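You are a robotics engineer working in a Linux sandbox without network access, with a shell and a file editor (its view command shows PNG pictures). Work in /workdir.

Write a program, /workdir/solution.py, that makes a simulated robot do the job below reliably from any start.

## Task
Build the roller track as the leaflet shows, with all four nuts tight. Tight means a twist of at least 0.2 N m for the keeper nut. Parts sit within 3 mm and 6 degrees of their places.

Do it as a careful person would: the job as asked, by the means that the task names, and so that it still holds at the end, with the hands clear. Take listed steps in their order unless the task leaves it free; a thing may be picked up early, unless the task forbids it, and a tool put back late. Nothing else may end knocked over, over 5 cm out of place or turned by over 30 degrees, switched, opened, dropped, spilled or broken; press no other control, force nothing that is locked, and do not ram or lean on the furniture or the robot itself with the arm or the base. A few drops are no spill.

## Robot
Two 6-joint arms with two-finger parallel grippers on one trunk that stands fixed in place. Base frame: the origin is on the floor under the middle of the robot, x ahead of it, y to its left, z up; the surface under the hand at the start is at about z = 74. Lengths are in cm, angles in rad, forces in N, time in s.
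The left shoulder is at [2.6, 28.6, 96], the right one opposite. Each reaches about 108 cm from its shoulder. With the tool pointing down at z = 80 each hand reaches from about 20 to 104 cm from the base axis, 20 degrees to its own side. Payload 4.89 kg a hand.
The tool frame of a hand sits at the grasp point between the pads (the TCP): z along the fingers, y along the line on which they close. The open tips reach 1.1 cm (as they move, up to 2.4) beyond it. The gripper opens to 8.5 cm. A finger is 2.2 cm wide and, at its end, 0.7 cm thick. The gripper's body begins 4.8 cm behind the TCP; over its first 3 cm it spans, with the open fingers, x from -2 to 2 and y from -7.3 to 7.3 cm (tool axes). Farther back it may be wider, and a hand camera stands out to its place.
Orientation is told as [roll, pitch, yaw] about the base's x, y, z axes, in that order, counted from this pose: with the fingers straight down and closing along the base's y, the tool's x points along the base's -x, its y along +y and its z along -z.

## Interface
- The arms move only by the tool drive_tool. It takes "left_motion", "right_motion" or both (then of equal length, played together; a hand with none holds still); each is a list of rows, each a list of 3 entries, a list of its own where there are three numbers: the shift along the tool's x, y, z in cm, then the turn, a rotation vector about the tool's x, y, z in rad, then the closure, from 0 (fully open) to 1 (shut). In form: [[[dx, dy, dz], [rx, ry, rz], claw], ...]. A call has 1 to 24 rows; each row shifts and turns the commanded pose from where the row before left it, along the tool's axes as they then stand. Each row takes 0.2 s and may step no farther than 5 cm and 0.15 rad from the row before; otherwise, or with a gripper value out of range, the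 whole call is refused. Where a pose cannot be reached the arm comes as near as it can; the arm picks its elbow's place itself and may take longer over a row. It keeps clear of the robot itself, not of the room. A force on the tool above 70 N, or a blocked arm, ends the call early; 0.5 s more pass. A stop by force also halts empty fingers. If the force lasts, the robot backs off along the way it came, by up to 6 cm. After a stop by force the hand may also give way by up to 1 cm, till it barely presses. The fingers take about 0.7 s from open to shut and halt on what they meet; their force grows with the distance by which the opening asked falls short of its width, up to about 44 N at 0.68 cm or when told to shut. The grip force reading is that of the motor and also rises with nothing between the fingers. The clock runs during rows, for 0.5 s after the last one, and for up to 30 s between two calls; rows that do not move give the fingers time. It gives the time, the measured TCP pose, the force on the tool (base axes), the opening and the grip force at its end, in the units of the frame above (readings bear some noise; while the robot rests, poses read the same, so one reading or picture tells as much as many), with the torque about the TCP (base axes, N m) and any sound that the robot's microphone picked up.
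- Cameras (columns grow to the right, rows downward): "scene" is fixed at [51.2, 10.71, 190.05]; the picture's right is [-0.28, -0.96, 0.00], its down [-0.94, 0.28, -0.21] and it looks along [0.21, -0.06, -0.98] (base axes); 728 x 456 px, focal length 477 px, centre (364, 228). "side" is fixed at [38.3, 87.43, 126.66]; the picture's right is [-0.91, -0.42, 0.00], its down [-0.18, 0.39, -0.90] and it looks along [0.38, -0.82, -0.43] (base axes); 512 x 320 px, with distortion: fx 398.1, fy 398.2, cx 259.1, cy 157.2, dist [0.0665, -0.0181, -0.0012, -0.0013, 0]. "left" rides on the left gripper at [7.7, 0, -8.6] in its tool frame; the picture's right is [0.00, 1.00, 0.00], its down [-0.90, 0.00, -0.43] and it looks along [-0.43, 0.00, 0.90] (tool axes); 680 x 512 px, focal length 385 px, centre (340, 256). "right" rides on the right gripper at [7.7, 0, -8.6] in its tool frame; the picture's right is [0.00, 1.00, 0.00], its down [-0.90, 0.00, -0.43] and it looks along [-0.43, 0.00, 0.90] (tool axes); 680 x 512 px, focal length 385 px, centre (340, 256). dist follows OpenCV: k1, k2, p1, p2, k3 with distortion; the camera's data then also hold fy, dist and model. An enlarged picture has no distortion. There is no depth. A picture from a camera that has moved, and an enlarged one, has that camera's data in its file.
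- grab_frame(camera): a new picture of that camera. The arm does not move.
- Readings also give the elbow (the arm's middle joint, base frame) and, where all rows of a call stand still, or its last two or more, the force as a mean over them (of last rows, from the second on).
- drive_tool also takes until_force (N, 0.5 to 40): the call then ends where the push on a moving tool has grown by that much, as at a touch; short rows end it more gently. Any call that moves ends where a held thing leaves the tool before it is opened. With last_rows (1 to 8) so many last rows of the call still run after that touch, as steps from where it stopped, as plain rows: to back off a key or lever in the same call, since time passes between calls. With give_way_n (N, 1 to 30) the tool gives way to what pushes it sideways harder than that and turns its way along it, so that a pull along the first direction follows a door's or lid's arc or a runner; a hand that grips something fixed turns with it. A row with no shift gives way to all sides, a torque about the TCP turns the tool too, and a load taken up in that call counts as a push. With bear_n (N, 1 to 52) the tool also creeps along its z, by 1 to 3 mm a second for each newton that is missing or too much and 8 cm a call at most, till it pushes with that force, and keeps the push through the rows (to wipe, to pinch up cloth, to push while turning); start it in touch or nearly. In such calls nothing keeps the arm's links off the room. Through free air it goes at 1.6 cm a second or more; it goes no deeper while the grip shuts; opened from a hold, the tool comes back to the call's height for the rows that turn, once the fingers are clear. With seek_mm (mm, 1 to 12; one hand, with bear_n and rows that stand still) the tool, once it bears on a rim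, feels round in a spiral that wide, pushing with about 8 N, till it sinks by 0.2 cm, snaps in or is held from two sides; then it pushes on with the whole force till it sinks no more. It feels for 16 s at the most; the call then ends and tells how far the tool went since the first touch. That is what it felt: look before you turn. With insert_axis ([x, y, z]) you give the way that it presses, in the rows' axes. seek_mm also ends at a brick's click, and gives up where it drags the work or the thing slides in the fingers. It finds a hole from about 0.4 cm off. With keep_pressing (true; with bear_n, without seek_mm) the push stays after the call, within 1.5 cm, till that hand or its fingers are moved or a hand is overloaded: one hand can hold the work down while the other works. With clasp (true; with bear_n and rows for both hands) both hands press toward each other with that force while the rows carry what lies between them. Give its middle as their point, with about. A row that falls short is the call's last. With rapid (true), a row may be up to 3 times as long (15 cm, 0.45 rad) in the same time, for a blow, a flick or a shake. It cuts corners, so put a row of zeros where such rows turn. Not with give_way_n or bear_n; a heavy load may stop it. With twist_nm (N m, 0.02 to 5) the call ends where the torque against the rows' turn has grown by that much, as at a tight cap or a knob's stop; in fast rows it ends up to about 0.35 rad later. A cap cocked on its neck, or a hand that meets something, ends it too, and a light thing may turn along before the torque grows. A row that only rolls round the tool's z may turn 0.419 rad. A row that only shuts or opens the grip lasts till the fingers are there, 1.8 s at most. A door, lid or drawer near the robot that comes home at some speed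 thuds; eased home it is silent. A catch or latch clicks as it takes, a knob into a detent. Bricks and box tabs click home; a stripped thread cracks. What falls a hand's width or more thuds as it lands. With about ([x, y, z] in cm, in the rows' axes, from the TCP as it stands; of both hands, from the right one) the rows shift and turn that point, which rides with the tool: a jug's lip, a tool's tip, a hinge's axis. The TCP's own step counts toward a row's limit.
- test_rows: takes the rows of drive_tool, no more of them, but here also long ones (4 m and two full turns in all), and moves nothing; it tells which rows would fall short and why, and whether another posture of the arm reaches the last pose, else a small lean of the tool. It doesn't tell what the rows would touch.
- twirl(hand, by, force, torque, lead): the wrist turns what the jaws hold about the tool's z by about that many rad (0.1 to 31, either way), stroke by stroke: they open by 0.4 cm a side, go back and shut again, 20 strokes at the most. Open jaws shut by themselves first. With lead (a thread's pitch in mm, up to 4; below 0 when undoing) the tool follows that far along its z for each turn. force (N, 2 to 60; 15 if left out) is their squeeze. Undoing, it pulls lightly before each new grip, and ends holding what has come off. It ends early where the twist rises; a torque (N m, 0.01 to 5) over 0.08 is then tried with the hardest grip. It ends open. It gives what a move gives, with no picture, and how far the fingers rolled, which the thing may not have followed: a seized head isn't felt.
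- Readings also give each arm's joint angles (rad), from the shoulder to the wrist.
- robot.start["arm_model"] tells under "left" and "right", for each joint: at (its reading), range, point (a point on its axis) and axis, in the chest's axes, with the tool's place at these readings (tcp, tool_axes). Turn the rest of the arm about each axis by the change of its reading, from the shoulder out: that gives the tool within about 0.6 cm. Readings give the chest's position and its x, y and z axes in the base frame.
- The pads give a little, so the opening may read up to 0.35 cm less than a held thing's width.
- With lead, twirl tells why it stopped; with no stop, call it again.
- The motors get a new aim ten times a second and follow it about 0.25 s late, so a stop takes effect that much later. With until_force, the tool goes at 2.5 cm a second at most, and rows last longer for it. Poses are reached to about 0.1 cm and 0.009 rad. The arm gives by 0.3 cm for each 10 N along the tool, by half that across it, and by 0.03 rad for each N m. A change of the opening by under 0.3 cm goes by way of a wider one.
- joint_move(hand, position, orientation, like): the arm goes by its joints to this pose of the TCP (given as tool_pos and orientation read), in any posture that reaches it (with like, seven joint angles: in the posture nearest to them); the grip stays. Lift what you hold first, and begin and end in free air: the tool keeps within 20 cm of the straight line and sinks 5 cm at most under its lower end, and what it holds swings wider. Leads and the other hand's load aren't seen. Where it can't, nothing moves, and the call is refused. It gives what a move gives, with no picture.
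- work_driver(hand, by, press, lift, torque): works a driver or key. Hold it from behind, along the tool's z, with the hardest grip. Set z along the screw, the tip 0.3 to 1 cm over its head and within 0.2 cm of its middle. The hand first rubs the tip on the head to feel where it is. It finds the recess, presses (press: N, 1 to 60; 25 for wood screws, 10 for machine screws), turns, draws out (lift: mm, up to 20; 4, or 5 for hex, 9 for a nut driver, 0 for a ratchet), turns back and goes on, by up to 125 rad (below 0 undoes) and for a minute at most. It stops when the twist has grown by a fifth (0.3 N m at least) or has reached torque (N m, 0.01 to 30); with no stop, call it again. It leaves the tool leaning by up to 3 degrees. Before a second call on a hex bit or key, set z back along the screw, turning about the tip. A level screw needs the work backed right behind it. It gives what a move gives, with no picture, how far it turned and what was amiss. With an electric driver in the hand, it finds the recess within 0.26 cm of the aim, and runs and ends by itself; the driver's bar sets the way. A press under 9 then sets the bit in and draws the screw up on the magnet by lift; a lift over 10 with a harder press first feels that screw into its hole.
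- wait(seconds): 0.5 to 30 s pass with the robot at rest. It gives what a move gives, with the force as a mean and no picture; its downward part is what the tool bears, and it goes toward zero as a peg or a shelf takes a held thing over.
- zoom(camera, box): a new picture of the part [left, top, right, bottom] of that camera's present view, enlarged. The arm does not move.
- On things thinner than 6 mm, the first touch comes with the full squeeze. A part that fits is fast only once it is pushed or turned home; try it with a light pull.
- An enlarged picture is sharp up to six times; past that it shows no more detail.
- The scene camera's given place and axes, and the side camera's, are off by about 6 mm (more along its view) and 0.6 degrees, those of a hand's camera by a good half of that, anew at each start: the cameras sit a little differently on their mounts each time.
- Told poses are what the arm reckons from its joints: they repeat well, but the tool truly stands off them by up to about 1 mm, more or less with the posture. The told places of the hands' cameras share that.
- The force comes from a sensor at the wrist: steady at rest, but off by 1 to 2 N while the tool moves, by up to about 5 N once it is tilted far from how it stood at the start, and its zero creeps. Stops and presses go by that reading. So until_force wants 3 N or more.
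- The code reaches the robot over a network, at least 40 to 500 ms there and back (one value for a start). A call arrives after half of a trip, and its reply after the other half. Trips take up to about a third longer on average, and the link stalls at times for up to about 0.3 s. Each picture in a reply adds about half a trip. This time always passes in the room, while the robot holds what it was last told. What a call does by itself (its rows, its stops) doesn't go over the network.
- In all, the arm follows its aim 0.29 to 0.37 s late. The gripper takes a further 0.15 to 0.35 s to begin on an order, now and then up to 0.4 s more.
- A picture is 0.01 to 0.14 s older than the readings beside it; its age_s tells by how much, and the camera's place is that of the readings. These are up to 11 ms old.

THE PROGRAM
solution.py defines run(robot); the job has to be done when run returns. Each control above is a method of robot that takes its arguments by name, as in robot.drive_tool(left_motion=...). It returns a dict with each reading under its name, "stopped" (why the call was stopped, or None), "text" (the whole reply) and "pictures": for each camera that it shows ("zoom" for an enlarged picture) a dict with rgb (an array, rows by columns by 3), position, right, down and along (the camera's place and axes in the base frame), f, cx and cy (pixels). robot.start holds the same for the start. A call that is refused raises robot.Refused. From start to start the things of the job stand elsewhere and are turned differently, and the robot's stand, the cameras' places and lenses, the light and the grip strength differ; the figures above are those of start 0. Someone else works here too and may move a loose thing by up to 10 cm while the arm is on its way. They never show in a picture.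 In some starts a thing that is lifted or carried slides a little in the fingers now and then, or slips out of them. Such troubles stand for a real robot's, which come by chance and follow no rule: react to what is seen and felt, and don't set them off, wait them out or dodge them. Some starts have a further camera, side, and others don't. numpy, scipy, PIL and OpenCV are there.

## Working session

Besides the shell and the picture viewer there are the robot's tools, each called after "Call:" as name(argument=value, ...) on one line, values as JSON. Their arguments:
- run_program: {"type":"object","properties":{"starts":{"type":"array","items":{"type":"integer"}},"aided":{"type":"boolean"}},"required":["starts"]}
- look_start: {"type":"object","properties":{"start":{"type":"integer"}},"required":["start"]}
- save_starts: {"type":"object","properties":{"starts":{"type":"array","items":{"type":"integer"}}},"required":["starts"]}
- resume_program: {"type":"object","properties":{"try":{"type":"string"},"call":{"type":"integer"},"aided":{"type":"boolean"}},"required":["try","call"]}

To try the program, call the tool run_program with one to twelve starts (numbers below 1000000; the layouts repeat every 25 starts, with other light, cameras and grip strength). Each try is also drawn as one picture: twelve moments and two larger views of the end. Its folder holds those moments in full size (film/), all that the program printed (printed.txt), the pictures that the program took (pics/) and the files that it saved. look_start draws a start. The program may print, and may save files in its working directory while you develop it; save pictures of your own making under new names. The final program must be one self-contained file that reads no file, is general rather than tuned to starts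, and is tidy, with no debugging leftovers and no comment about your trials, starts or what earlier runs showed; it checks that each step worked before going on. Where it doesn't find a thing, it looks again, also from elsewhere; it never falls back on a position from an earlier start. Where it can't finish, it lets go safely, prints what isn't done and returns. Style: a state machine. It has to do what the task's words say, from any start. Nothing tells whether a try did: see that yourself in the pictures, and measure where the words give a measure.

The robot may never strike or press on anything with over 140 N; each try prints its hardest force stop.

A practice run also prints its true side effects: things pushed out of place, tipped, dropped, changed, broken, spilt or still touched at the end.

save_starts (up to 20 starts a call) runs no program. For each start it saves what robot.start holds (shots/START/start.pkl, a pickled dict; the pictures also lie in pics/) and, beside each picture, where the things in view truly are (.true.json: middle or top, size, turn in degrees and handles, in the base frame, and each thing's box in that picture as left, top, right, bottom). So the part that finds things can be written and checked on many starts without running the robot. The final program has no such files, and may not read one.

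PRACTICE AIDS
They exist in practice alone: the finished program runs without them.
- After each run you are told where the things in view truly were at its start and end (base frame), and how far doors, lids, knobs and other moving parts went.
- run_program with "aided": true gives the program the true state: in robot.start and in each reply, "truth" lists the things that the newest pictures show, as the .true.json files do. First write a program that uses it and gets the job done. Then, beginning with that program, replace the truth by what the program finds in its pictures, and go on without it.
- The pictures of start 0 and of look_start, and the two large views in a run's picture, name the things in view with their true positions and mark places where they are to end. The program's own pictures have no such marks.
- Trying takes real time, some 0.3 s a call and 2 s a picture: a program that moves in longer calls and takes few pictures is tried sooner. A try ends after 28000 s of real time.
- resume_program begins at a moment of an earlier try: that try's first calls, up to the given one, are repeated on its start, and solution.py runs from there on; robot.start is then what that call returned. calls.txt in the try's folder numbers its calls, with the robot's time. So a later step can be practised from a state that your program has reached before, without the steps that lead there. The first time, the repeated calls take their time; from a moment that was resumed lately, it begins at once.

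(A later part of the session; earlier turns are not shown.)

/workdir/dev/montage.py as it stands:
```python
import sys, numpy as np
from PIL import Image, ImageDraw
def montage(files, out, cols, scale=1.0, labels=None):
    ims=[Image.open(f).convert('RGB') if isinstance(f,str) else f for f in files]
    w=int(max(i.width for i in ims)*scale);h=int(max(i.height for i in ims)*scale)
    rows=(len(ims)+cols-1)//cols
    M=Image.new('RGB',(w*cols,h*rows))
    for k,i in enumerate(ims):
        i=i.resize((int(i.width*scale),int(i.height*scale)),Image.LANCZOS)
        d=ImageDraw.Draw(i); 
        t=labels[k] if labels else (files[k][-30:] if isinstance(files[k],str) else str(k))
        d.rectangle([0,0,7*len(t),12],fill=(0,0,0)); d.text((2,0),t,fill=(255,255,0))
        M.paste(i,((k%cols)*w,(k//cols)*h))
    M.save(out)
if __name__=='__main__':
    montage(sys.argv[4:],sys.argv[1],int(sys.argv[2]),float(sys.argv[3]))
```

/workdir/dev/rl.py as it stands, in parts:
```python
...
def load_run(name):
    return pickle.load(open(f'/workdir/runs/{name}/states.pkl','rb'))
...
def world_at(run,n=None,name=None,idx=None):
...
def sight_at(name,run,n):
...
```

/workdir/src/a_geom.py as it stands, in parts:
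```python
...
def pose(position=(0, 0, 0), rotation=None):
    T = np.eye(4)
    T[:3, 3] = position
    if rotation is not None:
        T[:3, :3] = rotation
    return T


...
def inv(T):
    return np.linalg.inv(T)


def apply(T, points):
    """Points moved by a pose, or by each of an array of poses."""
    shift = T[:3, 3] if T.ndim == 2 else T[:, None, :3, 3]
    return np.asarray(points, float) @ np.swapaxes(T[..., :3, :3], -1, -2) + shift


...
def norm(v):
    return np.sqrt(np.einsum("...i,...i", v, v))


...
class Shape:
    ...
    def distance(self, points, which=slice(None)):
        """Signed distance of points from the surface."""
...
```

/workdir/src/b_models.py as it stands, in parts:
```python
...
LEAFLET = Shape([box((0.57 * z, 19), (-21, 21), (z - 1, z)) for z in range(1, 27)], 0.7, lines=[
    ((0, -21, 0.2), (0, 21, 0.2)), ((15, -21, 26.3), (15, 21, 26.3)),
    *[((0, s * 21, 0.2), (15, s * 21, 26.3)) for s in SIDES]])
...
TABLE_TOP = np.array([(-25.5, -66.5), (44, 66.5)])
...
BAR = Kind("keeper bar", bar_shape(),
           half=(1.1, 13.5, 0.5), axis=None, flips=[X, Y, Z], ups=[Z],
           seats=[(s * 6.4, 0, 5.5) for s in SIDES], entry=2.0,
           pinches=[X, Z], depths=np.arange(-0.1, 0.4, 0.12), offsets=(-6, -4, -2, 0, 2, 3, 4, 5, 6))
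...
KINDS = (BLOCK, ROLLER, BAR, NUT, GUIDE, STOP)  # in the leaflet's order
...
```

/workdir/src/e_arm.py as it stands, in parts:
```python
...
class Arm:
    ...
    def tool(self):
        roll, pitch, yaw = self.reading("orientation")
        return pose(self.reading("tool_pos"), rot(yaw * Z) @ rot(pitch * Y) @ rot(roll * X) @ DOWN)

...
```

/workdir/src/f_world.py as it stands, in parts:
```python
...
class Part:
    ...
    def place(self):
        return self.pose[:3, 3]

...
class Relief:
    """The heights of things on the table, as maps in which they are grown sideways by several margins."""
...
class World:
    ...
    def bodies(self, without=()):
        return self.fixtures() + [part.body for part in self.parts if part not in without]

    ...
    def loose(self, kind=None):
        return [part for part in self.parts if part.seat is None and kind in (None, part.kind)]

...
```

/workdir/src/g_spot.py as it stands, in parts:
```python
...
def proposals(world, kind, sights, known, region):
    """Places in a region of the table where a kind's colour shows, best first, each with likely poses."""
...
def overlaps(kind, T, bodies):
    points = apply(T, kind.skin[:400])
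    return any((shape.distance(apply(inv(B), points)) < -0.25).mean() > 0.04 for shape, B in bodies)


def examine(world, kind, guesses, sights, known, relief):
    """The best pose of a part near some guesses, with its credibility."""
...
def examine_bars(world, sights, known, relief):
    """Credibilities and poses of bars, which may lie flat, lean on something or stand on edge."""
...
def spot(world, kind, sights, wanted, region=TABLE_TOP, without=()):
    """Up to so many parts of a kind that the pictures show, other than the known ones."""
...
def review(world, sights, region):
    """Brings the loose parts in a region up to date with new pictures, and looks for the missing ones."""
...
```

```bash
cd /workdir; cat dev/trace.py dev/x2.py dev/rl.py dev/tr.sh dev/bars.py dev/reg.py; cat runs/015_start105/printed.txt | head -60
```

```text
# ---- development wrapper ----
import pickle, time, os, traceback
_LOG = open('trace.txt', 'w')
def _f(v, n=2): return np.round(np.asarray(v, float), n).tolist()
def log(*a):
    print(*a, file=_LOG); _LOG.flush()
class _Spy:
    def __init__(s, robot): s.r = robot; s.n = 0; s.start = robot.start; s.Refused = robot.Refused
    def __getattr__(s, name):
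        fn = getattr(s.r, name)
        def call(**k):
            s.n += 1
            r = fn(**k)
            _replies.append((name, k, {a: (b if a != 'pictures' else {c: {x: y for x, y in p.items() if x != 'rgb'} for c, p in b.items()}) for a, b in r.items() if a not in ('text', 'truth')}))
            if name in ('grab_frame', 'zoom'):
                _truths[s.n] = r.get('truth')
                log(f'  #{s.n} {name} {k}'); return r
            side = k.get('hand') or ('left' if 'left_motion' in k else 'right')
            rows = k.get(side + '_motion', [])
            o = {a: (b if a != 'insert_axis' and a != 'about' else _f(b)) for a, b in k.items() if 'motion' not in a}
            extra = {a: b for a, b in r.items() if not a.startswith(('left', 'right', 'chest')) and a not in ('clock', 'stopped', 'text', 'pictures', 'truth')}
            log(f"  #{s.n} {name} {side[0]} rows {len(rows)} claw {round(rows[-1][2], 2) if rows else ''} {o} t={r.get('clock')} pos {r.get(side + '_tool_pos')} F {r.get(side + '_ft_force')} M {r.get(side + '_torque')} op {r.get(side + '_opening')} {r['stopped'] or ''} {extra or ''}")
            return r
        return call
_looks = []; _truths = {}; _replies = []
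_look = Arm.look
def _look2(self):
    s = _look(self)
    _looks.append((self.robot.n, self.side, s.tool, self.mount, self.tint, self.opening, s.f, s.centre)); s.n = self.robot.n
    return s
Arm.look = _look2
_held = fit_held
def fit_held(kind, hold, sight, others):
    m, T = _held(kind, hold, sight, others)
    E = sight.tool @ inv(hold); R = sight.tool[:3, :3]
    log('    held', kind.name, round(m, 2), 'shift', _f(R.T @ (T[:3, 3] - E[:3, 3]), 3), 'turn', _f(R.T @ rotvec(T @ inv(E)), 3))
    _events.append(('held', sight.n, kind.name, T, E))
    tr = _truths.get(sight.n) or []
    tr = tr.get('things', []) if isinstance(tr, dict) else tr
    tr = [t for t in tr if t['name'] == kind.name and norm(np.array(t['centre']) - T[:3, 3]) < 3]
    if tr: log('    truth-fit', _f(R.T @ (np.array(tr[0]['centre']) - T[:3, 3])), 'truth-expected', _f(R.T @ (np.array(tr[0]['centre']) - E[:3, 3])), 'tilt', tr[0]['tilt'])
    return m, T
_events = []
_rec = recognise
def recognise(world, part, sights):
    b = part.pose; ok = _rec(world, part, sights); o = world.bodies([part])
    log('    recognise', part.kind.name, ok, _f(part.place), 'moved', _f(part.kind.apart(b, part.pose), 3), 'merit', round(credibility(world, part.kind, part.pose, clearest(sights, part.kind, part.pose, o, 3), o), 2))
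    _events.append(('rec', sights[0].n, part.kind.name, part.pose, b))
    return ok
_exs = examine_seat
def examine_seat(world, kind, seat, sights, without=()):
    m, T = _exs(world, kind, seat, sights, without)
    log('    seat', kind.name, seat, round(m, 2), _f(apply(inv(world.seat_pose(kind, seat)), T[:3, 3])))
    return m, T
_home = Arm.home_in
def _home2(self, T, *a):
    e0 = T[:3, 3] - self.tool[:3, 3]; r = _home(self, T, *a)
    log('    home_in', _f(e0, 3), '->', _f(T[:3, 3] - self.tool[:3, 3], 3), _f(rotvec(T @ inv(self.tool)), 4)); return r
Arm.home_in = _home2
_ins = Job.insert
def insert(self):
    r = _ins(self); log(f'    inserted, left {self.height_left():.2f}'); return r
Job.insert = insert
def _note(self, text):
    log(f"* {self.readings['clock']:.0f} {text}")
    if ':' in text: _issues.append(f"{self.readings['clock']:.0f} {text}")
_issues = []
Job.note = _note
def _dump(job):
    w = job.world
    return dict(plate=w.plate, leaflet=w.leaflet, parts=[(p.kind.name, p.pose, p.seat, 0) for p in w.parts], studs=[p.stud for p in w.parts], target=job.target, counts=(job.inspected, job.hint, job.tries), shifts=[p.shifts for p in w.parts], arms=[(a.side, a.mount, a.tint, a.home, a.keep_off, a.claw) for a in job.arms], hold=job.hold,
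                move=job.move and (job.move.arm.side, job.move.part.kind.name, job.move.part.pose, *job.move[3:]), goal=getattr(job, 'goal', None))
def _restore(job, d):
    K = {k.name: k for k in KINDS}; w = job.world
    w.plate, w.leaflet = d['plate'], d['leaflet']
    for name, T, seat, failures in d['parts']:
        p = Part(K[name], T); p.seat = seat; p.failures = failures; w.parts.append(p)
    for a, v in zip(job.arms, d['arms']): _, a.mount, a.tint, a.home, a.keep_off, a.claw = v
    job.hold, job.goal, job.target = d['hold'], d['goal'], d['target']; job.inspected, job.hint, job.tries = d['counts']
    for p, v in zip(w.parts, d['studs']): p.stud = v
    if d['move']:
        side, name, T, *rest = d['move']
        part = next((p for p in w.parts if p.kind.name == name and np.allclose(p.pose, T)), None) or Part(K[name], T)
        job.move = Move(0, next(a for a in job.arms if a.side == side), part, *rest[:5])
RESUME = None
STOP_AT = None
def run(robot):
    spy = _Spy(robot); states = []
    if RESUME:
        past = pickle.load(open(f'/workdir/runs/{RESUME[0]}/states.pkl', 'rb'))
        name, d = [(name, d) for n, name, d in past['states'] if n == RESUME[1]][0]
        spy.start = {**past['start'], **{k: v for k, v in robot.start.items() if k != 'pictures'}}; spy.n = RESUME[1]
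    job = Job(spy); state = job.locate
    if RESUME:
        _restore(job, d); state = getattr(job, name)
    try:
        while state:
            m = job.move
            log(f'[{spy.n}] {state.__name__}' + (f' {m.part.kind.name} {_f(m.part.place, 1)} -> {m.seat} {m.arm.side} cost {m.cost:.1f} w {m.width} room {m.room} tilt {math.degrees(math.acos(min(1, -m.pick[2, 2]))):.0f}/{math.degrees(math.acos(min(1, -m.goal[2, 2]))):.0f} hold {_f(job.hold[:3, 3])}' if state.__name__ == 'approach' else ''))
            states.append((spy.n, state.__name__, _dump(job)))
            if STOP_AT and STOP_AT(job, state.__name__): break
            state = state()
    except Exception:
        log(traceback.format_exc()); print(traceback.format_exc()[-600:])
    pickle.dump(dict(states=states, replies=_replies, looks=_looks, truths=_truths, events=_events, start={k: v for k, v in spy.start.items()}), open('states.pkl', 'wb'))
    print('; '.join(i for i in _issues if 'slipped' not in i)[:330], '| slips', sum('slipped' in i for i in _issues))
    print('clock', job.readings['clock'], 'calls', spy.n, 'placed', sum(p.seat is not None for p in job.world.parts))
    import resource; log('MB', resource.getrusage(resource.RUSAGE_SELF).ru_maxrss // 1000, 'cpu', time.process_time())

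_carry=Job.carry
_drops=collections.Counter(); _rng=[]
_P={BLOCK:(0.3,3),ROLLER:(0.45,3),BAR:(0.7,6),NUT:(0.45,3),GUIDE:(0.5,2),STOP:(0.6,2)}
def carry(self):
    if not _rng: _rng.append(np.random.default_rng(int(abs(self.readings['right_tool_pos'][0]+self.world.plate[0,3])*1e4)))
    rng=_rng[0]; move=self.move; kind=move.part.kind; arm=move.arm
    if rng.random()<_P[kind][0] and _drops[kind]<_P[kind][1]:
        poses=route(self.world,arm,self.target@self.hold,apply(inv(self.hold),kind.skin[:150]))
        if poses and len(poses)>6:
            for o in self.arms:
                if o is not arm: self.park(o)
            k=int(rng.integers(3,len(poses)+1)); _drops[kind]+=1
            if k>18: arm.drive(poses[:k-10]); poses=poses[k-10:]; k=10
            poses=(poses+[poses[-1]]*4)[:k+3]; rows=[]
            for i,T in enumerate(poses):
                step,arm.aim=inv(arm.aim)@T,T
                rows.append([step[:3,3].tolist(),rotvec(step).tolist(),1.0 if i<k-1 else 1-(move.width+1.5)/8.5])
            arm.take_in(self.robot.drive_tool(**{arm.side+'_motion':rows}),False)
            arm.set_fingers(0); log('    DROP',kind.name,_f(apply(inv(self.world.plate),arm.tool[:3,3]),0))
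            return self.slipped()
    return _carry(self)
Job.carry=carry
from lib import *
def load_run(name):
    return pickle.load(open(f'/workdir/runs/{name}/states.pkl','rb'))
class J: pass
def world_at(run,n=None,name=None,idx=None):
    if idx is None:
        idx=[i for i,(k,nm,d) in enumerate(run['states']) if (n is None or k==n) and (name is None or nm==name)][-1]
    d=run['states'][idx][2]
    w=World(); w.plate,w.leaflet=d['plate'],d['leaflet']
    for nm,T,seat,f in d['parts']:
        p=Part(KIND[nm],T); p.seat=seat; p.failures=f; w.parts.append(p)
    r=dict(run['start']); arms=[Arm(None,r,'right'),Arm(None,r,'left')]
    for a,v in zip(arms,d['arms']): _,a.mount,a.tint,a.home,a.keep_off,a.claw=v
    return w,arms,d
def sight_at(name,run,n):
    e=[l for l in run['looks'] if l[0]==n][0]
    _,side,tool,mount,tint,op,f,c=e
    files=sorted((f for f in glob.glob(f'/workdir/runs/{name}/pics/*.png') if not os.path.basename(f).startswith('000') and ('left' in f or 'right' in f)),key=lambda f:int(os.path.basename(f).split('_')[0]))
    fn=files[[l[0] for l in run['looks']].index(n)+len(files)-len(run['looks'])]; assert side in fn
    a=FakeArm(side); a.tool=tool; a.mount=mount; a.tint=tint
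    s=Sight(dict(rgb=np.array(Image.open(fn).convert('RGB')),f=f,cx=c[0]+.5,cy=c[1]+.5),tool@mount,[(hand_shape(round(op,1)),tool)],a); s.n=n
    return s
#!/bin/bash
# tr.sh run from to
sed -n "$2,$3p" /workdir/runs/$1/trace.txt | grep -v 'grab_frame' | sed -e 's/the commanded pose.*//; s/drive_tool //; s/stopped in row/STOP/; s/the force on the tool changed by as much as was asked/force/; s/ (right hand)//; s/ (left hand)//; s/ M \[[^]]*\]//; s/{.until_force.: 5.0}/UF/; s/ {} / /; s/rows /r/; s/claw /c/' | cut -c1-${4:-170}
from rl import *
def cases():
    for f in sorted(glob.glob('/workdir/runs/01[0-9]_*/states.pkl')+glob.glob('/workdir/runs/02[0-9]_*/states.pkl')):
        name=f.split('/')[-2]; txt=open(f.replace('states.pkl','trace.txt')).read().split('\n')
        slips=[]
        for i,l in enumerate(txt):
            if 'bar: it slipped' in l:
                s=next((m for m in txt[i:i+12] if m.endswith('] search')),None)
                if s: slips.append(int(s[1:s.index(']')]))
        if not slips: continue
        run=load_run(name)
        for n in slips:
            i=[k for k,(m,nm,d) in enumerate(run['states']) if m==n and nm=='search'][0]
            w,arms,d=world_at(run,idx=i)
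            nxt=run['states'][i+1][0] if i+1<len(run['states']) else 1e9
            ns=[l[0] for l in run['looks'] if n<l[0]<=nxt]
            yield name,n,w,arms,d,[sight_at(name,run,k) for k in ns[:2]],len(ns),run
if __name__=='__main__':
    ims=[];lab=[]
    for name,n,w,arms,d,ss,k,run in cases():
        t0=time.time(); found=spot(w,BAR,ss,1,around(w,d['counts'][1],25))
        T=found[0].pose if found else None
        m=credibility(w,BAR,T,clearest(ss,BAR,T,w.bodies(),3),w.bodies()) if found else 0
        L=inv(w.plate)@T if found else np.eye(4)
        print(name[9:],n,round(m,2),*L[:3,3].round(1),*L[2,:2].round(2),f'{time.time()-t0:.0f}s',end='|')
        if m<0.7 and ss:
            for s in ss[:2]: ims.append(draw(s,[(BAR.shape,T,(255,0,0))] if found else [],gain=1.2)); lab.append(f'{name} {n} {m:.2f}')
    if ims: montage(ims[:16],'m1.png',4,0.5,lab)
"""Replays the seat checks of recorded runs: the first confirm of each seat."""
from rl import *
for name in sys.argv[1:]:
    run=load_run(name); S=run['states']; seen=set(); out=[]; ns=[l[0] for l in run['looks']]
    for i,(n,nm,d) in enumerate(S[:-1]):
        if nm!='confirm': continue
        side,kn,T,width,pick,room,goal,seat,*_=d['move']; kind=KIND[kn]
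        if (kn,seat) in seen: continue
        seen.add((kn,seat))
        w,arms,_=world_at(run,idx=i); s=sight_at(name,run,min(k for k in ns if k>n))
        p=Part(kind,w.seat_pose(kind,seat)); realign(w,s,[o.body for o in (p,*w.parts)])
        m,T=examine_seat(w,kind,seat,[s]); dd=kind.apart(p.pose,T)[0]
        out.append(f"{kn.split()[1][:2]}{m*100:.0f}"+(f'/{dd:.2f}' if dd>0.15 else ''))
    print(name,' '.join(out),flush=True)
solution.py:1199: RuntimeWarning: overflow encountered in multiply
  return np.clip((inside - outside) * 27 / sight.f, -0.6, 1) * (1 - sight.cover(sight.blockers + bars, 3))
Not done: 2 of the keeper bars not in place.
Not done: 4 of the keeper nuts not in place.
Not done: 2 of the guide rollers not in place.
Not done: 1 of the length stops not in place.
 | slips 3
clock 790.1 calls 347 placed 9
```

```bash
cd /workdir; grep -v '^  #' runs/015_start105/trace.txt | tail -30 | cut -c1-200; cat dev/lib.py
```

```text
[275] choose
[275] search
    recognise length stop True [91.68, -41.79, 77.66] moved [0.09, 0.056] merit 0.86
    recognise guide roller True [102.86, 37.13, 75.99] moved [0.098, 0.0] merit 0.99
    recognise guide roller True [93.08, 45.57, 75.97] moved [0.076, 0.0] merit 0.98
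    recognise keeper nut True [65.58, -37.64, 74.7] moved [0.031, 0.0] merit 0.94
    recognise keeper nut True [71.72, -37.69, 74.68] moved [0.032, 0.0] merit 0.92
    recognise keeper nut True [96.64, -21.76, 74.64] moved [0.062, 0.0] merit 0.92
    recognise keeper nut True [66.14, -27.5, 74.7] moved [0.048, 0.0] merit 0.88
[298] choose
[298] search
    recognise length stop True [91.6, -41.71, 77.69] moved [0.116, 0.057] merit 0.77
    recognise guide roller True [102.78, 37.28, 75.95] moved [0.178, 0.0] merit 0.97
    recognise guide roller True [93.06, 45.66, 75.92] moved [0.107, 0.0] merit 0.96
    recognise keeper nut True [65.59, -37.63, 74.7] moved [0.016, 0.0] merit 0.94
    recognise keeper nut True [71.71, -37.63, 74.7] moved [0.065, 0.0] merit 0.91
    recognise keeper nut True [96.63, -21.73, 74.7] moved [0.067, 0.0] merit 0.93
    recognise keeper nut True [66.15, -27.51, 74.71] moved [0.018, 0.0] merit 0.95
[323] choose
[323] search
    recognise length stop True [91.65, -41.72, 77.66] moved [0.064, 0.041] merit 0.69
    recognise guide roller True [102.89, 37.13, 75.98] moved [0.194, 0.0] merit 0.97
    recognise guide roller True [93.07, 45.56, 75.97] moved [0.112, 0.0] merit 0.97
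    recognise keeper nut True [65.62, -37.73, 74.7] moved [0.104, 0.0] merit 0.89
    recognise keeper nut True [71.73, -37.73, 74.7] moved [0.107, 0.0] merit 0.93
    recognise keeper nut True [96.65, -21.73, 74.65] moved [0.056, 0.0] merit 0.86
    recognise keeper nut True [66.18, -27.59, 74.7] moved [0.086, 0.0] merit 0.86
[346] choose
[346] finish
MB 331 cpu 107.570499785
import sys,pickle,glob,time,json,os
for f in sorted(glob.glob('/workdir/src/*.py')): exec(compile(open(f).read(),f,'exec'))
from PIL import Image
from montage import montage
np.set_printoptions(precision=3,suppress=True,linewidth=200)
def draw(s,items,gain=1.2,scale=1,others=()):
    im=np.clip(s.rgb*float(gain),0,255).astype(np.uint8)
    if scale!=1: im=cv2.resize(im,None,fx=scale,fy=scale,interpolation=cv2.INTER_CUBIC)
    for sh,T,col in items:
        P,uv,n=s.outline(sh,T,others,limit=5000)
        uv=np.round((uv+0.5)*scale-0.5).astype(int); im[uv[:,1],uv[:,0]]=col
    return Image.fromarray(im)
def shot(s): return pickle.load(open(f'/workdir/shots/{s}/start.pkl','rb'))
def told(p): return pose(p['position'],np.array([p['right'],p['down'],p['along']]).T)
class FakeArm:
    def __init__(s,side): s.side=side; s.mount=MOUNT; s.tool=None
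def load_survey(n):
    st,plate,leaf,log,truth=pickle.load(open(f'/workdir/runs/006_start{n}/survey.pkl','rb'))
    arms={s:FakeArm(s) for s in ('left','right')}
    sights=[]
    for side,tool,op,pic,tr,target in log:
        a=arms[side]; a.tool=tool
        sights.append(Sight(pic,tool@a.mount,[(hand_shape(round(op,1)),tool)],a))
        sights[-1].told=told(pic)
    return st,plate,leaf,arms,sights,truth
SURV=[1,2,3,4,5,6,7,9,10,11,12,13]
KIND={k.name:k for k in KINDS}
def load_cal(n):
    st,plate,leaf,arms,sights,truth=load_survey(n)
    P,m,cams=pickle.load(open('/workdir/dev/calib.pkl','rb'))[n]
    for s,c in zip(sights,cams): s.camera=c
    for k in arms:
        arms[k].mount=m[k]; arms[k].tint=np.median([table_tint(s) for s in sights if s.arm is arms[k]],0)
    w=World(); w.plate=P; w.leaflet=leaf
    return st,w,sights,truth
def true_pose(t):
    k=KIND[t['name']]; yaw=math.radians(t['yaw'])
    yaw+=np.pi/2
    return k,pose(t['centre'],rot(yaw*Z))
def silhouette(s,shape,T):
    m=np.zeros(s.rgb.shape[:2],np.uint8)
    for h in shape.hulls:
        P=apply(T,h)
        if ((P-s.eye)@s.camera[:3,2]).min()<1: continue
        cv2.fillConvexPoly(m,cv2.convexHull(np.round(s.project(P)).astype(np.int32)),1)
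    return m
def crop(s,items,centre,r=3.0,size=240,others=(),gain=1.6):
    c=s.project(centre); h=r*s.scale(centre); k=size/(2*h)
    M=np.array([[k,0,size/2-k*c[0]],[0,k,size/2-k*c[1]]])
    im=np.clip(cv2.warpAffine(s.rgb,M,(size,size),flags=cv2.INTER_CUBIC)*float(gain),0,255).astype(np.uint8)
    for sh,T,col in items:
        P,uv,n=s.outline(sh,T,others,limit=5000)
        uv=np.round(uv*k+M[:,2]).astype(int); uv=uv[((uv>=0)&(uv<size)).all(1)]; im[uv[:,1],uv[:,0]]=col
    return Image.fromarray(im)
def true_world(n):
    st,w,sights,truth=load_cal(n)
    r=dict(st); arms=[Arm(None,r,'right'),Arm(None,r,'left')]
    choose_homes(w,arms)
    f=f'/workdir/dev/parts{n}.pkl'
    if not os.path.exists(f):
        for kind in (BAR,STOP,ROLLER,BLOCK,GUIDE,NUT): w.parts+=spot(w,kind,sights,len(kind.seats))
        pickle.dump([(p.kind.name,p.pose) for p in w.parts],open(f,'wb'))
    w.parts=[Part(KIND[k],T) for k,T in pickle.load(open(f,'rb'))]
    return w,arms
def tiltdeg(T): return round(math.degrees(math.acos(min(1,-T[2,2]))))
def dry_run(w,arms,verbose=True):
    out=[]
    for kind in KINDS:
        n=0
        while w.free_seats(kind):
            t0=time.time(); n+=1
            m=plan(w,arms,kind) if w.loose(kind) and n<14 else None
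            if m is None: out.append(f'NO PLAN {kind.name} {w.free_seats(kind)} {[p.place.round() for p in w.loose(kind)]}'); break
            G=inv(m.part.pose)@m.pick
            out.append(f"{m.part.kind.name.split()[0][:2]}{m.part.kind.name.split()[1][:2]}>{m.seat}{m.arm.side[0]} c{m.cost:.1f} w{m.width} t{tiltdeg(m.pick)}/{tiltdeg(m.goal)} r{m.room} {time.time()-t0:.0f}s")
            m.part.pose=m.goal@inv(G); m.part.seat=m.seat
    return out
```

```bash
cd /workdir; grep -v '^  #' runs/015_start105/trace.txt | head -8 | cut -c1-200; cat > dev/sv.py <<'EOF'
"""Replays the review after the survey of recorded runs."""
from rl import *
def survey_of(name):
    run=load_run(name)
    i=[k for k,(n,nm,d) in enumerate(run['states']) if nm=='choose'][0]
    w,arms,d=world_at(run,idx=i); n=run['states'][i][0]
    ss=[sight_at(name,run,l[0]) for l in run['looks'] if l[0]<=n]
    for s in ss:
        a=[a for a in arms if a.side==s.arm.side][0]
        s.arm.tint=a.tint; s.camera=s.tool@a.mount
    return run,w,arms,ss
if __name__=='__main__':
    run,w,arms,ss=survey_of(sys.argv[1])
    print([p.kind.name for p in w.parts])
    w.parts=[]
    relief=Relief(w.plate,[b for b in w.bodies() if b[0] is not LEAFLET])
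    for g in itertools.islice(proposals(w,BAR,ss,[],TABLE_TOP),4):
        m,T=examine(w,BAR,g,ss,[],relief); print('prop',m,T[:3,3],T[2,:3])
    for m,T in itertools.islice(examine_bars(w,ss,[],relief),3): print('trace',m,T[:3,3],T[2,:3])
    print([p.pose[:3,3] for p in spot(w,BAR,ss,2)])
EOF
cd dev; OPENBLAS_NUM_THREADS=1 timeout 300 python sv.py 015_start105
```

```text
[0] locate
[0] survey
    seat keeper bar 0 0.22 [-0.12, -0.03, 0.01]
    seat keeper bar 1 0.1 [-0.02, 0.03, -0.01]
    seat length stop 0 0.12 [0.01, -0.1, 0.01]
    seat track roller 0 0.1 [0.04, 0.03, 0.0]
    seat track roller 1 0.1 [0.02, 0.01, 0.0]
    seat track roller 2 0.09 [-0.01, -0.03, -0.01]
['keeper bar', 'keeper bar', 'length stop', 'track roller', 'track roller', 'track roller', 'bearing block', 'bearing block', 'bearing block', 'bearing block', 'bearing block', 'bearing block', 'guide roller', 'guide roller', 'keeper nut', 'keeper nut', 'keeper nut', 'keeper nut']
prop 0.8612527811003778 [70.527 -5.208 74.462] [0. 0. 1.]
prop 0.7928464977645305 [65.476 19.356 74.389] [ 0.    -0.001  1.   ]
prop 0.14708057998602064 [68.323 13.227 74.449] [-0. -0.  1.]
prop 0.16103665360582023 [68.193 10.363 74.449] [ 0. -0.  1.]
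trace 0.8794326241134752 [70.507 -5.163 74.429] [0. 0. 1.]
trace 0.7928464977645305 [65.476 19.356 74.389] [ 0.    -0.001  1.   ]
trace 0.0 [6968.724 2541.408   74.679] [ 0. -0.  1.]
[array([70.507, -5.163, 74.429]), array([70.527, -5.208, 74.462])]/workdir/src/g_spot.py:134: RuntimeWarning: overflow encountered in multiply
  return np.clip((inside - outside) * 27 / sight.f, -0.6, 1) * (1 - sight.cover(sight.blockers + bars, 3))
```

```bash
cd /workdir; python - <<'EOF'
import re
p='src/g_spot.py'; s=open(p).read()
s=s.replace('''    points = apply(T, kind.skin[:400])
    return any((shape.distance(apply(inv(B), points)) < -0.25).mean() > 0.04 for shape, B in bodies)
''','''    """Whether a part would cut into one of the bodies, or coincide with it."""
    depths = [shape.distance(apply(inv(B) @ T, kind.skin[:400])) for shape, B in bodies]
    return any((depth < -0.25).mean() > 0.04 or (depth < 0.1).mean() > 0.6 for depth in depths)
''')
s=s.replace('''    return np.clip((inside - outside) * 27 / sight.f, -0.6, 1) * (1''','''    return np.clip((inside - outside) / (sight.f / 27), -0.6, 1) * (1''')
open(p,'w').write(s)
EOF
cat > dev/svall.py <<'EOF'
from sv import *
for name in sys.argv[1:]:
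    run,w,arms,ss=survey_of(name); old=w.parts; w.parts=[]; t0=time.time()
    review(w,ss,TABLE_TOP)
    far=[(p.kind.name,round(min(norm(q.place-p.place) for q in w.parts if q.kind is p.kind),2)) for p in old]
    bars=w.loose(BAR)
    print(name,len(w.parts),[f for f in far if f[1]>0.2],[(b.place.round(1).tolist(),b.pose[2,:2].round(2).tolist()) for b in bars],f'{time.time()-t0:.0f}s',flush=True)
EOF
cd dev; export OPENBLAS_NUM_THREADS=1; (timeout 550 python svall.py 015_start100 015_start101 015_start102 015_start104 015_start105 015_start107 015_start108 015_start111 015_start112 015_start116 > /tmp/o1 2>&1 &  timeout 550 python svall.py 011_start58 011_start61 011_start75 011_start77 011_start79 011_start82 011_start89 011_start92 011_start93 011_start94 > /tmp/o2 2>&1; wait); cat /tmp/o1 /tmp/o2
```

```text
015_start100 18 [] [([66.7, -7.4, 74.5], [-0.0, -0.0]), ([97.5, -8.0, 74.5], [0.0, -0.0])] 23s
015_start101 18 [] [([69.7, -3.6, 74.4], [0.0, -0.0]), ([62.6, -10.7, 74.2], [-0.28, 0.0])] 27s
015_start102 18 [] [([73.9, 6.7, 74.5], [-0.0, 0.0]), ([66.8, 3.5, 74.5], [0.0, -0.0])] 26s
015_start104 18 [] [([57.4, -45.4, 74.5], [-0.0, 0.0]), ([50.8, -43.4, 74.4], [-0.0, 0.0])] 24s
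015_start105 18 [] [([70.5, -5.2, 74.4], [0.0, 0.0]), ([65.5, 19.4, 74.4], [0.0, -0.0])] 23s
015_start107 18 [] [([71.4, -3.0, 74.4], [0.0, 0.0]), ([64.9, 5.9, 74.4], [-0.0, -0.0])] 26s
015_start108 18 [] [([71.0, -17.9, 74.4], [0.0, -0.0]), ([63.5, -19.0, 74.4], [0.0, 0.0])] 26s
015_start111 18 [] [([73.3, 16.7, 74.4], [-0.18, -0.01]), ([66.0, 4.5, 74.4], [-0.0, -0.0])] 24s
015_start112 18 [] [([71.5, 0.0, 74.5], [-0.0, 0.0]), ([64.7, -5.3, 74.5], [0.0, -0.0])] 22s
015_start116 18 [] [([63.4, 6.5, 74.4], [0.0, 0.0]), ([72.1, 1.9, 74.4], [0.0, -0.0])] 22s
011_start58 18 [] [([63.5, -19.1, 74.5], [0.0, -0.0]), ([71.0, -17.9, 74.4], [0.0, 0.0])] 24s
011_start61 18 [] [([73.4, 16.7, 74.5], [0.17, 0.01]), ([66.0, 4.6, 74.5], [-0.0, -0.0])] 27s
011_start75 18 [] [([66.6, -7.4, 74.5], [-0.0, -0.0]), ([97.3, -8.1, 74.4], [-0.0, 0.0])] 25s
011_start77 18 [] [([73.9, 6.8, 74.5], [-0.0, 0.0]), ([66.9, 3.5, 74.5], [0.0, 0.0])] 24s
011_start79 18 [] [([57.5, -45.4, 74.4], [0.0, -0.0]), ([50.9, -43.4, 74.5], [-0.0, 0.0])] 22s
011_start82 18 [] [([71.4, -3.0, 74.5], [-0.0, 0.0]), ([64.9, 6.0, 74.5], [0.0, -0.0])] 26s
011_start89 18 [] [([73.4, 0.5, 74.5], [-0.0, -0.0]), ([65.2, -14.0, 74.4], [-0.0, -0.0])] 24s
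011_start92 18 [] [([70.6, -20.1, 74.4], [0.0, 0.0]), ([65.5, -10.0, 74.4], [0.0, -0.0])] 27s
011_start93 18 [] [([72.1, 4.0, 74.4], [0.0, 0.0]), ([64.9, 3.3, 74.5], [0.0, 0.0])] 22s
011_start94 18 [] [([71.6, -14.8, 74.4], [-0.0, 0.0]), ([64.2, -6.0, 74.4], [-0.0, -0.0])] 23s
```

```bash
cd /workdir; for s in 100 107 111; do echo == $s; grep -E '^\*|DROP' runs/015_start$s/trace.txt | cut -c1-110 | head -45; done
```

```text
== 100
* 74 found 18 parts
    DROP bearing block [4.0, -16.0, 14.0]
* 124 bearing block: it slipped out of the fingers
* 187 bearing block in place
* 218 bearing block in place
* 251 bearing block in place
* 265 bearing block: the fingers missed it
* 318 bearing block in place
* 328 bearing block: not where it was
* 404 bearing block in place
    DROP bearing block [-22.0, -19.0, 12.0]
* 434 bearing block: it slipped out of the fingers
* 574 bearing block: not where it was
== 107
* 73 found 18 parts
* 138 bearing block in place
* 178 bearing block in place
    DROP bearing block [-6.0, -30.0, 13.0]
* 201 bearing block: it slipped out of the fingers
* 252 bearing block in place
* 272 bearing block: it slipped out of the fingers
    DROP bearing block [-6.0, 8.0, 13.0]
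* 361 bearing block: it slipped out of the fingers
* 474 bearing block in place
* 507 bearing block dragged clear
* 609 bearing block: not where it was put
* 770 bearing block: something is in the fingers' way
* 1047 bearing block: not where it was
* 1138 bearing block: something is in the fingers' way
* 1260 bearing block: not where it was
* 1338 bearing block: something is in the fingers' way
* 1425 bearing block: not where it was
* 1590 bearing block: not where it was
* 1757 bearing block: not where it was
* 1896 bearing block: not where it was
* 1984 bearing block: not where it was
* 2084 bearing block: something is in the fingers' way
* 2169 bearing block: not where it was
* 2263 bearing block: not where it was
* 2411 bearing block: not where it was
* 2496 bearing block: not where it was
* 2580 bearing block: not where it was
* 2664 bearing block: something is in the fingers' way
* 2750 bearing block: not where it was
* 2835 bearing block: not where it was
* 2913 bearing block: not where it was
* 2997 bearing block: something is in the fingers' way
* 3102 bearing block: not where it was
* 3196 bearing block: not where it was
* 3293 bearing block: not where it was
* 3370 bearing block: not where it was
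* 3469 bearing block: not where it was
* 3545 bearing block: not where it was
* 3630 bearing block: not where it was
* 3733 bearing block: not where it was
* 3834 bearing block: not where it was
* 3932 bearing block: not where it was
* 4029 bearing block: not where it was
== 111
* 68 found 18 parts
* 128 bearing block in place
    DROP bearing block [3.0, -8.0, 14.0]
* 150 bearing block: it slipped out of the fingers
* 201 bearing block in place
* 231 bearing block in place
* 244 bearing block: the fingers missed it
    DROP bearing block [-5.0, 5.0, 14.0]
* 280 bearing block: it slipped out of the fingers
    DROP bearing block [-3.0, -0.0, 13.0]
* 308 bearing block: it slipped out of the fingers
* 358 bearing block in place
* 384 bearing block set down on the table
* 413 bearing block: to be taken afresh
* 426 bearing block set down on the table
* 468 bearing block set down on the table
* 494 bearing block in place
* 512 bearing block: something is in the fingers' way
* 692 bearing block: not where it was
* 1118 bearing block: not in its place
* 1169 bearing block set down on the table
* 1293 bearing block: something is in the fingers' way
* 1318 bearing block: something is in the fingers' way
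* 1353 bearing block: something is in the fingers' way
* 1380 bearing block: not where it was
* 1407 bearing block: not where it was
* 1434 bearing block: not where it was
* 1463 bearing block: not where it was
* 1492 bearing block: not where it was
* 1521 bearing block: not where it was
* 1551 bearing block: not where it was
* 1580 bearing block: not where it was
* 1640 bearing block: not where it was
* 1695 bearing block: not where it was
* 1724 bearing block: not where it was
* 1751 bearing block: not where it was
* 1808 bearing block: not where it was
* 1836 bearing block: not where it was
* 1870 bearing block: not where it was
* 1933 bearing block: something is in the fingers' way
* 1961 bearing block: not where it was
* 2039 bearing block: not where it was
* 2090 bearing block: not where it was
* 2118 bearing block: not where it was
* 2149 bearing block: something is in the fingers' way
```

```bash
cd /workdir; cat > dev/cmp.py <<'EOF'
"""cmp.py run kindIndex from to: estimates of loose parts against the truth at each state."""
from rl import *
def things(run,n):
    tr=run['truths'].get(n) or []
    return tr.get('things',[]) if isinstance(tr,dict) else tr
if __name__=='__main__':
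    name=sys.argv[1]; kind=KINDS[int(sys.argv[2])]; a,b=int(sys.argv[3]),int(sys.argv[4])
    run=load_run(name); last=None
    for i,(n,nm,d) in enumerate(run['states']):
        if not a<=n<=b or nm not in ('choose','grip','drag','search'): continue
        P=inv(d['plate'])
        est=[(apply(P,T[:3,3]).round(1).tolist(),(T[2,:3]).round(1).tolist()) for k,T,seat,f in d['parts'] if k==kind.name and seat is None]
        tr={}
        for m in sorted(run['truths']):
            if m<=n and m>n-25:
                for t in things(run,m):
                    if t['name']==kind.name: tr[tuple(np.round(t['centre'],0))]=t
        seats=[(d['plate']@S)[:3,3] for S in kind.seats]
        tr=[(apply(P,t['centre']).round(1).tolist(),t['tilt'],t['yaw']) for t in tr.values() if min(norm(np.array(t['centre'])-s) for s in seats)>0.3]
        line=f'{nm} est {est}'+(f'\n      true {tr}' if tr!=last else ''); last=tr
        print(n,line.replace(', ',','))
EOF
cd dev; grep -n -E '^\[|^\*' ../runs/015_start107/trace.txt | sed -n '45,110p' | cut -c1-160
```

```text
273:[149] search
324:[177] choose
325:[177] approach bearing block [97.2, -6.1, 75.0] -> 2 right cost 3.9 w 1.6 room 3 tilt 15/15 hold [-0.0, 0.71, 2.64]
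331:[181] grip
335:[183] carry
337:[184] line_up
347:[188] insert
351:[190] confirm
357:* 474 bearing block in place
358:[194] choose
359:[194] approach bearing block [75.1, 3.0, 74.7] -> None right cost 7.8 w 0.0 room 0 tilt 0/0 hold [3.2, 0.0, 0.0]
363:[196] drag
372:* 507 bearing block dragged clear
373:[204] search
423:[232] choose
424:[232] approach bearing block [75.3, -18.8, 74.7] -> None right cost 10.9 w 2.6 room 3 tilt 0/0 hold [2.84, 0.0, 0.0]
430:[236] grip
434:[238] carry
436:[239] set_down
441:[241] let_go
448:* 609 bearing block: not where it was put
451:[248] search
494:[276] choose
495:[276] search
532:[300] choose
533:[300] approach bearing block [63.2, -5.7, 74.7] -> 0 right cost 8.9 w 2.6 room 3 tilt 60/30 hold [1.49, -0.0, 2.59]
539:[304] choose
540:[304] approach bearing block [62.9, -6.0, 75.0] -> None right cost 15.6 w 2.6 room 3 tilt 60/30 hold [1.94, 0.0, -1.12]
544:[306] grip
546:* 770 bearing block: something is in the fingers' way
549:[309] search
596:[339] choose
597:[339] search
633:[362] choose
634:[362] search
672:[387] choose
673:[387] search
709:[410] choose
710:[410] approach bearing block [63.0, -5.7, 74.7] -> 0 right cost 8.9 w 2.6 room 3 tilt 60/30 hold [1.49, 0.0, 2.59]
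715:* 1047 bearing block: not where it was
718:[415] search
761:[442] choose
762:[442] approach bearing block [63.0, -5.6, 74.7] -> 0 right cost 8.9 w 2.6 room 3 tilt 60/30 hold [1.49, -0.0, 2.59]
767:[445] choose
768:[445] approach bearing block [62.9, -6.0, 75.0] -> None right cost 15.6 w 2.6 room 3 tilt 60/30 hold [1.94, 0.0, -1.12]
772:[447] grip
774:* 1138 bearing block: something is in the fingers' way
777:[450] search
821:[477] choose
822:[477] approach bearing block [63.0, -5.7, 74.7] -> 0 left cost 9.2 w 2.6 room 3 tilt 60/30 hold [1.49, 0.0, 2.59]
826:[479] choose
827:[479] approach bearing block [62.9, -6.1, 75.0] -> None right cost 15.7 w 2.6 room 3 tilt 60/30 hold [-1.94, 0.0, -1.12]
832:[482] choose
833:[482] approach bearing block [63.0, -5.6, 74.7] -> 0 left cost 9.2 w 2.6 room 3 tilt 60/30 hold [1.49, -0.0, 2.59]
838:[485] choose
839:[485] approach bearing block [62.6, -5.5, 75.2] -> 0 right cost 8.5 w 1.6 room 3 tilt 53/38 hold [0.0, 1.94, 2.53]
844:* 1260 bearing block: not where it was
847:[490] search
890:[517] choose
891:[517] approach bearing block [63.0, -5.8, 74.7] -> 0 left cost 9.2 w 2.6 room 3 tilt 60/30 hold [1.49, 0.0, 2.59]
895:[519] grip
897:* 1338 bearing block: something is in the fingers' way
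900:[522] search
946:[550] choose
947:[550] approach bearing block [63.0, -5.7, 74.7] -> 0 right cost 10.4 w 2.6 room 3 tilt 60/30 hold [1.49, -0.0, 2.59]
952:[553] choose
```

```bash
cd /workdir/dev; export OPENBLAS_NUM_THREADS=1; timeout 200 python cmp.py 015_start107 0 120 450 | cut -c1-260; python - <<'EOF'
from rl import *
from cmp import things
run=load_run('015_start107')
print(things(run,sorted(run['truths'])[60])[:2])
print([l[0] for l in run['looks'] if 140<l[0]<320])
EOF
```

```text
138 choose est [([12.2,-6.2,1.1],[0.0,-0.0,1.0]),([-7.5,-45.1,1.1],[-0.0,-0.0,1.0])]
      true [([-7.5,-45.1,1.2],0,158.0),([12.2,-6.3,1.2],0,-173.0),([-62.1,-16.7,-72.6],90,80.0)]
142 grip est [([12.2,-6.2,1.1],[0.0,-0.0,1.0]),([-7.5,-45.0,1.1],[0.0,0.0,1.0])]
149 search est [([12.2,-6.2,1.1],[0.0,-0.0,1.0])]
177 choose est [([12.2,-6.2,1.1],[0.0,-0.0,1.0]),([-9.8,3.0,0.8],[1.0,-0.0,0.0])]
      true [([-9.8,3.0,0.9],90,174.0),([12.2,-6.3,1.2],0,-173.0),([-62.1,-16.7,-72.6],90,80.0)]
181 grip est [([12.2,-6.3,1.1],[0.0,0.0,1.0]),([-9.8,3.0,0.8],[1.0,-0.0,0.0])]
194 choose est [([-9.8,3.0,0.8],[1.0,-0.0,0.0])]
      true [([-9.8,3.0,0.9],90,174.0),([12.2,-6.3,1.2],0,-173.0),([-62.1,-16.7,-72.6],90,80.0),([-6.3,7.5,11.0],0,-90.0),([-6.4,7.2,5.6],1,-90.0)]
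196 drag est [([-9.8,3.0,0.8],[1.0,0.0,-0.0])]
204 search est [([-9.8,-19.0,0.8],[1.0,-0.0,0.0])]
232 choose est [([-9.7,-18.8,0.8],[1.0,-0.0,0.0])]
      true [([-9.7,-18.9,0.9],90,174.0),([-62.1,-16.7,-72.6],90,80.0)]
236 grip est [([-9.7,-18.8,0.8],[1.0,-0.0,0.0])]
248 search est []
      true [([-9.7,-18.9,0.9],90,174.0),([-62.1,-16.7,-72.6],90,80.0),([-21.0,-6.1,10.8],90,-180.0),([-21.7,-5.8,1.4],90,-175.0)]
276 choose est []
      true [([-21.7,-5.8,1.4],90,-175.0),([-62.1,-16.7,-72.6],90,80.0)]
276 search est []
300 choose est [([-21.8,-5.7,0.8],[1.0,-0.0,-0.0])]
304 choose est [([-22.1,-6.0,1.1],[-0.0,0.0,-1.0])]
306 grip est [([-22.1,-6.0,1.1],[-0.0,0.0,-1.0])]
309 search est [([-22.1,-6.0,1.1],[-0.0,0.0,-1.0])]
339 choose est []
339 search est []
362 choose est []
362 search est []
387 choose est []
387 search est []
410 choose est [([-21.9,-5.7,0.8],[1.0,0.0,0.0]),([-20.6,16.4,1.1],[-0.0,-0.0,-1.0])]
415 search est [([-20.6,16.4,1.1],[-0.0,-0.0,-1.0])]
442 choose est [([-21.9,-5.7,0.8],[1.0,0.0,0.0]),([-20.5,16.5,1.1],[-0.0,-0.0,-1.0])]
445 choose est [([-22.1,-6.0,1.1],[-0.0,0.0,-1.0]),([-20.5,16.5,1.1],[-0.0,-0.0,-1.0])]
447 grip est [([-22.1,-6.0,1.1],[0.0,0.0,-1.0]),([-20.5,16.5,1.1],[-0.0,-0.0,-1.0])]
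450 search est [([-22.1,-6.0,1.1],[0.0,0.0,-1.0]),([-20.5,16.5,1.1],[-0.0,-0.0,-1.0])]
[{'name': 'bearing block', 'centre': [75.2, 3.0, 74.8], 'size': [2.6, 1.6, 2.2], 'yaw': 174.0, 'tilt': 90, 'foot_top_z': [74.0, 75.6]}, {'name': 'bearing block', 'centre': [91.4, -7.5, 77.9], 'size': [2.6, 1.6, 2.2], 'yaw': 91.0, 'tilt': 0, 'foot_top_z': [76.8, 79.0]}]
[142, 151, 153, 155, 157, 160, 162, 164, 166, 168, 171, 173, 175, 177, 181, 185, 187, 194, 196, 206, 208, 210, 212, 215, 217, 219, 221, 223, 226, 228, 230, 232, 236, 240, 246, 250, 252, 254, 256, 259, 261, 263, 265, 267, 270, 272, 274, 276, 280, 282, 284, 286, 288, 290, 294, 296, 298, 300, 304, 306, 311, 313, 315, 317, 319]
```

```bash
cd /workdir; ls runs/015_start107 | head -20; ls runs/015_start107/film; ./dev/tr.sh 015_start107 150 272 200 | grep -v -E 'recognise|seat ' | head -70
```

```text
calls.txt
film
film.png
pics
printed.txt
solution.py
states.pkl
trace.txt
00_0s.png
01_62s.png
02_212s.png
03_348s.png
04_684s.png
05_1047s.png
06_1441s.png
07_1789s.png
08_2443s.png
09_3012s.png
10_3907s.png
11_4113s.png
[85] choose
[85] approach bearing block [75.3, -36.7, 75.0] -> 3 right cost 2.6 w 2.6 room 3 tilt 8/8 hold [-0.33, 0.0, 2.52]
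  #86 r r24 c0.47 t=227.2 pos [75.16, -37.0, 84.96] F [-0.3, -0.2, 0.3] op 4.52  
[87] grip
  #88 r r6 c0.47 UF t=231.6 pos [75.19, -37.03, 77.5] F [0.1, 0.5, 0.7] op 4.52  
    home_in [0.012, 0.045, 0.04] -> [0.012, 0.045, 0.04] [0.0014, -0.0017, -0.0001]
  #89 r r1 c1.0 t=233.9 pos [75.19, -37.03, 77.54] F [0.2, 0.6, 1.2] op 2.6  
[89] carry
  #90 r r16 c1.0 t=238.1 pos [90.93, -7.4, 87.36] F [-0.2, -0.6, 0.0] op 2.6  
[90] line_up
    held bearing block 0.63 shift [0.04, -0.002, 0.034] turn [0.005, -0.001, 0.011]
    truth-fit [-0.04, -0.1, -0.05] truth-expected [0.0, -0.1, -0.02] tilt 0
  #92 r r6 c1.0 UF t=242.0 pos [91.03, -7.41, 81.72] F [0.4, -0.5, 0.0] op 2.6  
    held bearing block 0.73 shift [0.02, -0.001, -0.03] turn [0.001, 0.003, -0.003]
    truth-fit [-0.07, -0.1, -0.06] truth-expected [-0.05, -0.1, -0.09] tilt 0
    home_in [-0.002, 0.002, -0.041] -> [-0.002, 0.002, -0.041] [0.0062, -0.0037, -0.0018]
[93] insert
  #94 r r4 c1.0 UF t=244.8 pos [91.04, -7.41, 80.34] F [-0.1, 0.0, 1.0] op 2.6 STOP 4: force; 
  #95 r r1 c1.0 t=245.9 pos [91.04, -7.41, 80.34] F [-0.2, 0.4, 0.7] op 2.6  
    inserted, left 0.01
[95] confirm
  #96 r r1 c0.62 t=248.0 pos [91.04, -7.41, 80.34] F [-0.1, 0.3, 0.5] op 3.2  
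  #97 r r3 c0.62 t=249.5 pos [91.04, -7.41, 82.87] F [0.0, -0.3, 0.5] op 3.2  
  #98 r r5 c0.62 t=251.5 pos [91.04, -7.39, 86.13] F [-0.2, 0.5, 0.6] op 3.2  
* 252 bearing block in place
[99] choose
[99] approach bearing block [61.4, -19.0, 75.0] -> 2 right cost 1.9 w 2.6 room 3 tilt 0/0 hold [-0.0, 0.0, 2.39]
  #100 r r15 c0.47 t=259.5 pos [61.39, -18.97, 85.84] F [0.0, 0.0, -0.1] op 4.52  
[101] grip
  #102 r r6 c0.47 UF t=264.4 pos [61.49, -19.11, 77.43] F [-0.5, 0.2, 1.0] op 4.52  
  #103 r r1 c0.47 UF t=265.5 pos [61.44, -19.02, 77.43] F [0.3, 0.2, 0.1] op 4.52  
  #104 r r1 c0.47 UF t=266.6 pos [61.37, -19.11, 77.42] F [-0.2, 0.3, 0.2] op 4.52  
    home_in [-0.098, 0.038, -0.016] -> [0.022, 0.038, -0.006] [-0.0037, -0.0024, -0.0026]
  #105 r r1 c1.0 t=268.7 pos [61.38, -19.1, 77.39] F [-0.5, 0.6, 0.8] op 2.6  
[105] carry
  #106 r r20 c1.0 t=271.0 pos [62.08, -18.08, 87.18] F [-0.4, 1.3, 0.8] op 0.0 STOP 8: the held thing left the tool; 
  #107 r r1 c1.0 t=272.2 pos [62.04, -18.11, 87.14] F [-0.4, -0.3, 0.2] op 0.0  
* 272 bearing block: it slipped out of the fingers
  #108 r r1 c0.62 t=273.9 pos [62.04, -18.12, 87.14] F [-0.2, 0.1, 0.6] op 3.2  
  #109 r r3 c0.62 t=275.4 pos [62.0, -18.12, 89.73] F [-0.3, 0.3, -0.1] op 3.2  
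  #110 r r2 c0.62 t=276.8 pos [62.01, -18.11, 89.7] F [-0.5, 0.3, -0.2] op 3.2  
[110] search
  #111 r r3 c0.0 t=278.9 pos [61.93, -20.14, 95.45] F [-0.1, 0.8, 0.4] op 8.48  
  #113 r r14 c0.0 t=283.2 pos [56.74, -18.04, 94.81] F [0.2, 0.3, -0.2] op 8.48  
  #115 r r14 c0.0 t=287.6 pos [62.09, -16.05, 95.46] F [-0.4, -0.2, 0.4] op 8.48  
  #117 r r5 c0.0 t=291.4 pos [72.59, -25.56, 94.39] F [-1.1, 0.2, 0.1] op 8.48  
  #119 r r24 c0.0 t=297.7 pos [73.76, -45.56, 94.46] F [0.6, 0.6, 0.6] op 8.48  
  #120 r r1 c0.0 t=298.8 pos [73.77, -45.55, 94.44] F [0.5, 0.7, 0.6] op 8.48  
  #122 r r8 c0.0 t=302.0 pos [95.46, -45.38, 94.43] F [0.8, -0.2, -0.1] op 8.48  
  #124 r r7 c0.0 t=304.9 pos [94.82, -22.81, 94.46] F [0.6, 0.0, 0.4] op 8.48  
  #126 r r13 c0.0 t=309.0 pos [95.07, -8.15, 92.14] F [-1.1, 0.5, 0.2] op 8.48  
  #128 r r8 c0.0 t=312.2 pos [70.27, 1.6, 94.49] F [0.6, 0.1, 0.4] op 8.48  
  #130 r r13 c0.0 t=316.4 pos [42.67, -32.13, 109.94] F [0.3, 0.6, 0.5] op 8.48  
  #131 l r16 c0.0 t=320.5 pos [74.27, 23.21, 94.71] F [0.7, 0.8, 0.2] op 8.48  
  #133 l r7 c0.0 t=323.6 pos [74.44, 46.75, 94.7] F [0.7, 0.4, -0.6] op 8.48  
  #135 l r14 c0.0 t=328.1 pos [95.6, 45.6, 94.64] F [0.6, 0.5, -0.5] op 8.48  
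  #137 l r7 c0.0 t=331.0 pos [94.92, 22.9, 94.67] F [0.3, 0.6, 0.2] op 8.48  
[138] choose
[138] approach bearing block [77.5, -45.0, 75.0] -> 2 right cost 2.0 w 2.6 room 3 tilt 0/0 hold [0.0, 0.0, 2.39]
  #139 l r24 c0.0 t=343.2 pos [37.44, 64.7, 109.22] F [0.9, 0.4, -0.4] op 8.48  
  #140 l r2 c0.0 t=344.5 pos [35.15, 66.39, 110.01] F [1.1, 0.5, -0.5] op 8.48  
  #141 r r12 c0.47 t=348.0 pos [77.51, -45.0, 84.74] F [0.1, 0.6, 0.8] op 4.49  
[142] grip
  #143 r r6 c0.47 UF t=352.4 pos [77.51, -45.0, 77.49] F [0.0, 0.1, 0.9] op 4.49  
    home_in [-0.054, -0.004, -0.079] -> [-0.054, -0.004, -0.079] [0.0027, 0.0011, -0.0046]
  #144 r r1 c1.0 t=354.6 pos [77.51, -45.0, 77.5] F [-0.4, 0.2, 0.6] op 2.6  
[144] carry
  #145 r r21 c0.52 t=359.7 pos [78.68, 7.56, 87.34] F [0.2, 1.0, 0.3] op 4.12  
  #146 r r1 c1.0 t=361.4 pos [78.68, 7.56, 87.35] F [0.0, 0.8, 0.3] op 0.0  
    DROP bearing block [-6.0, 8.0, 13.0]
```

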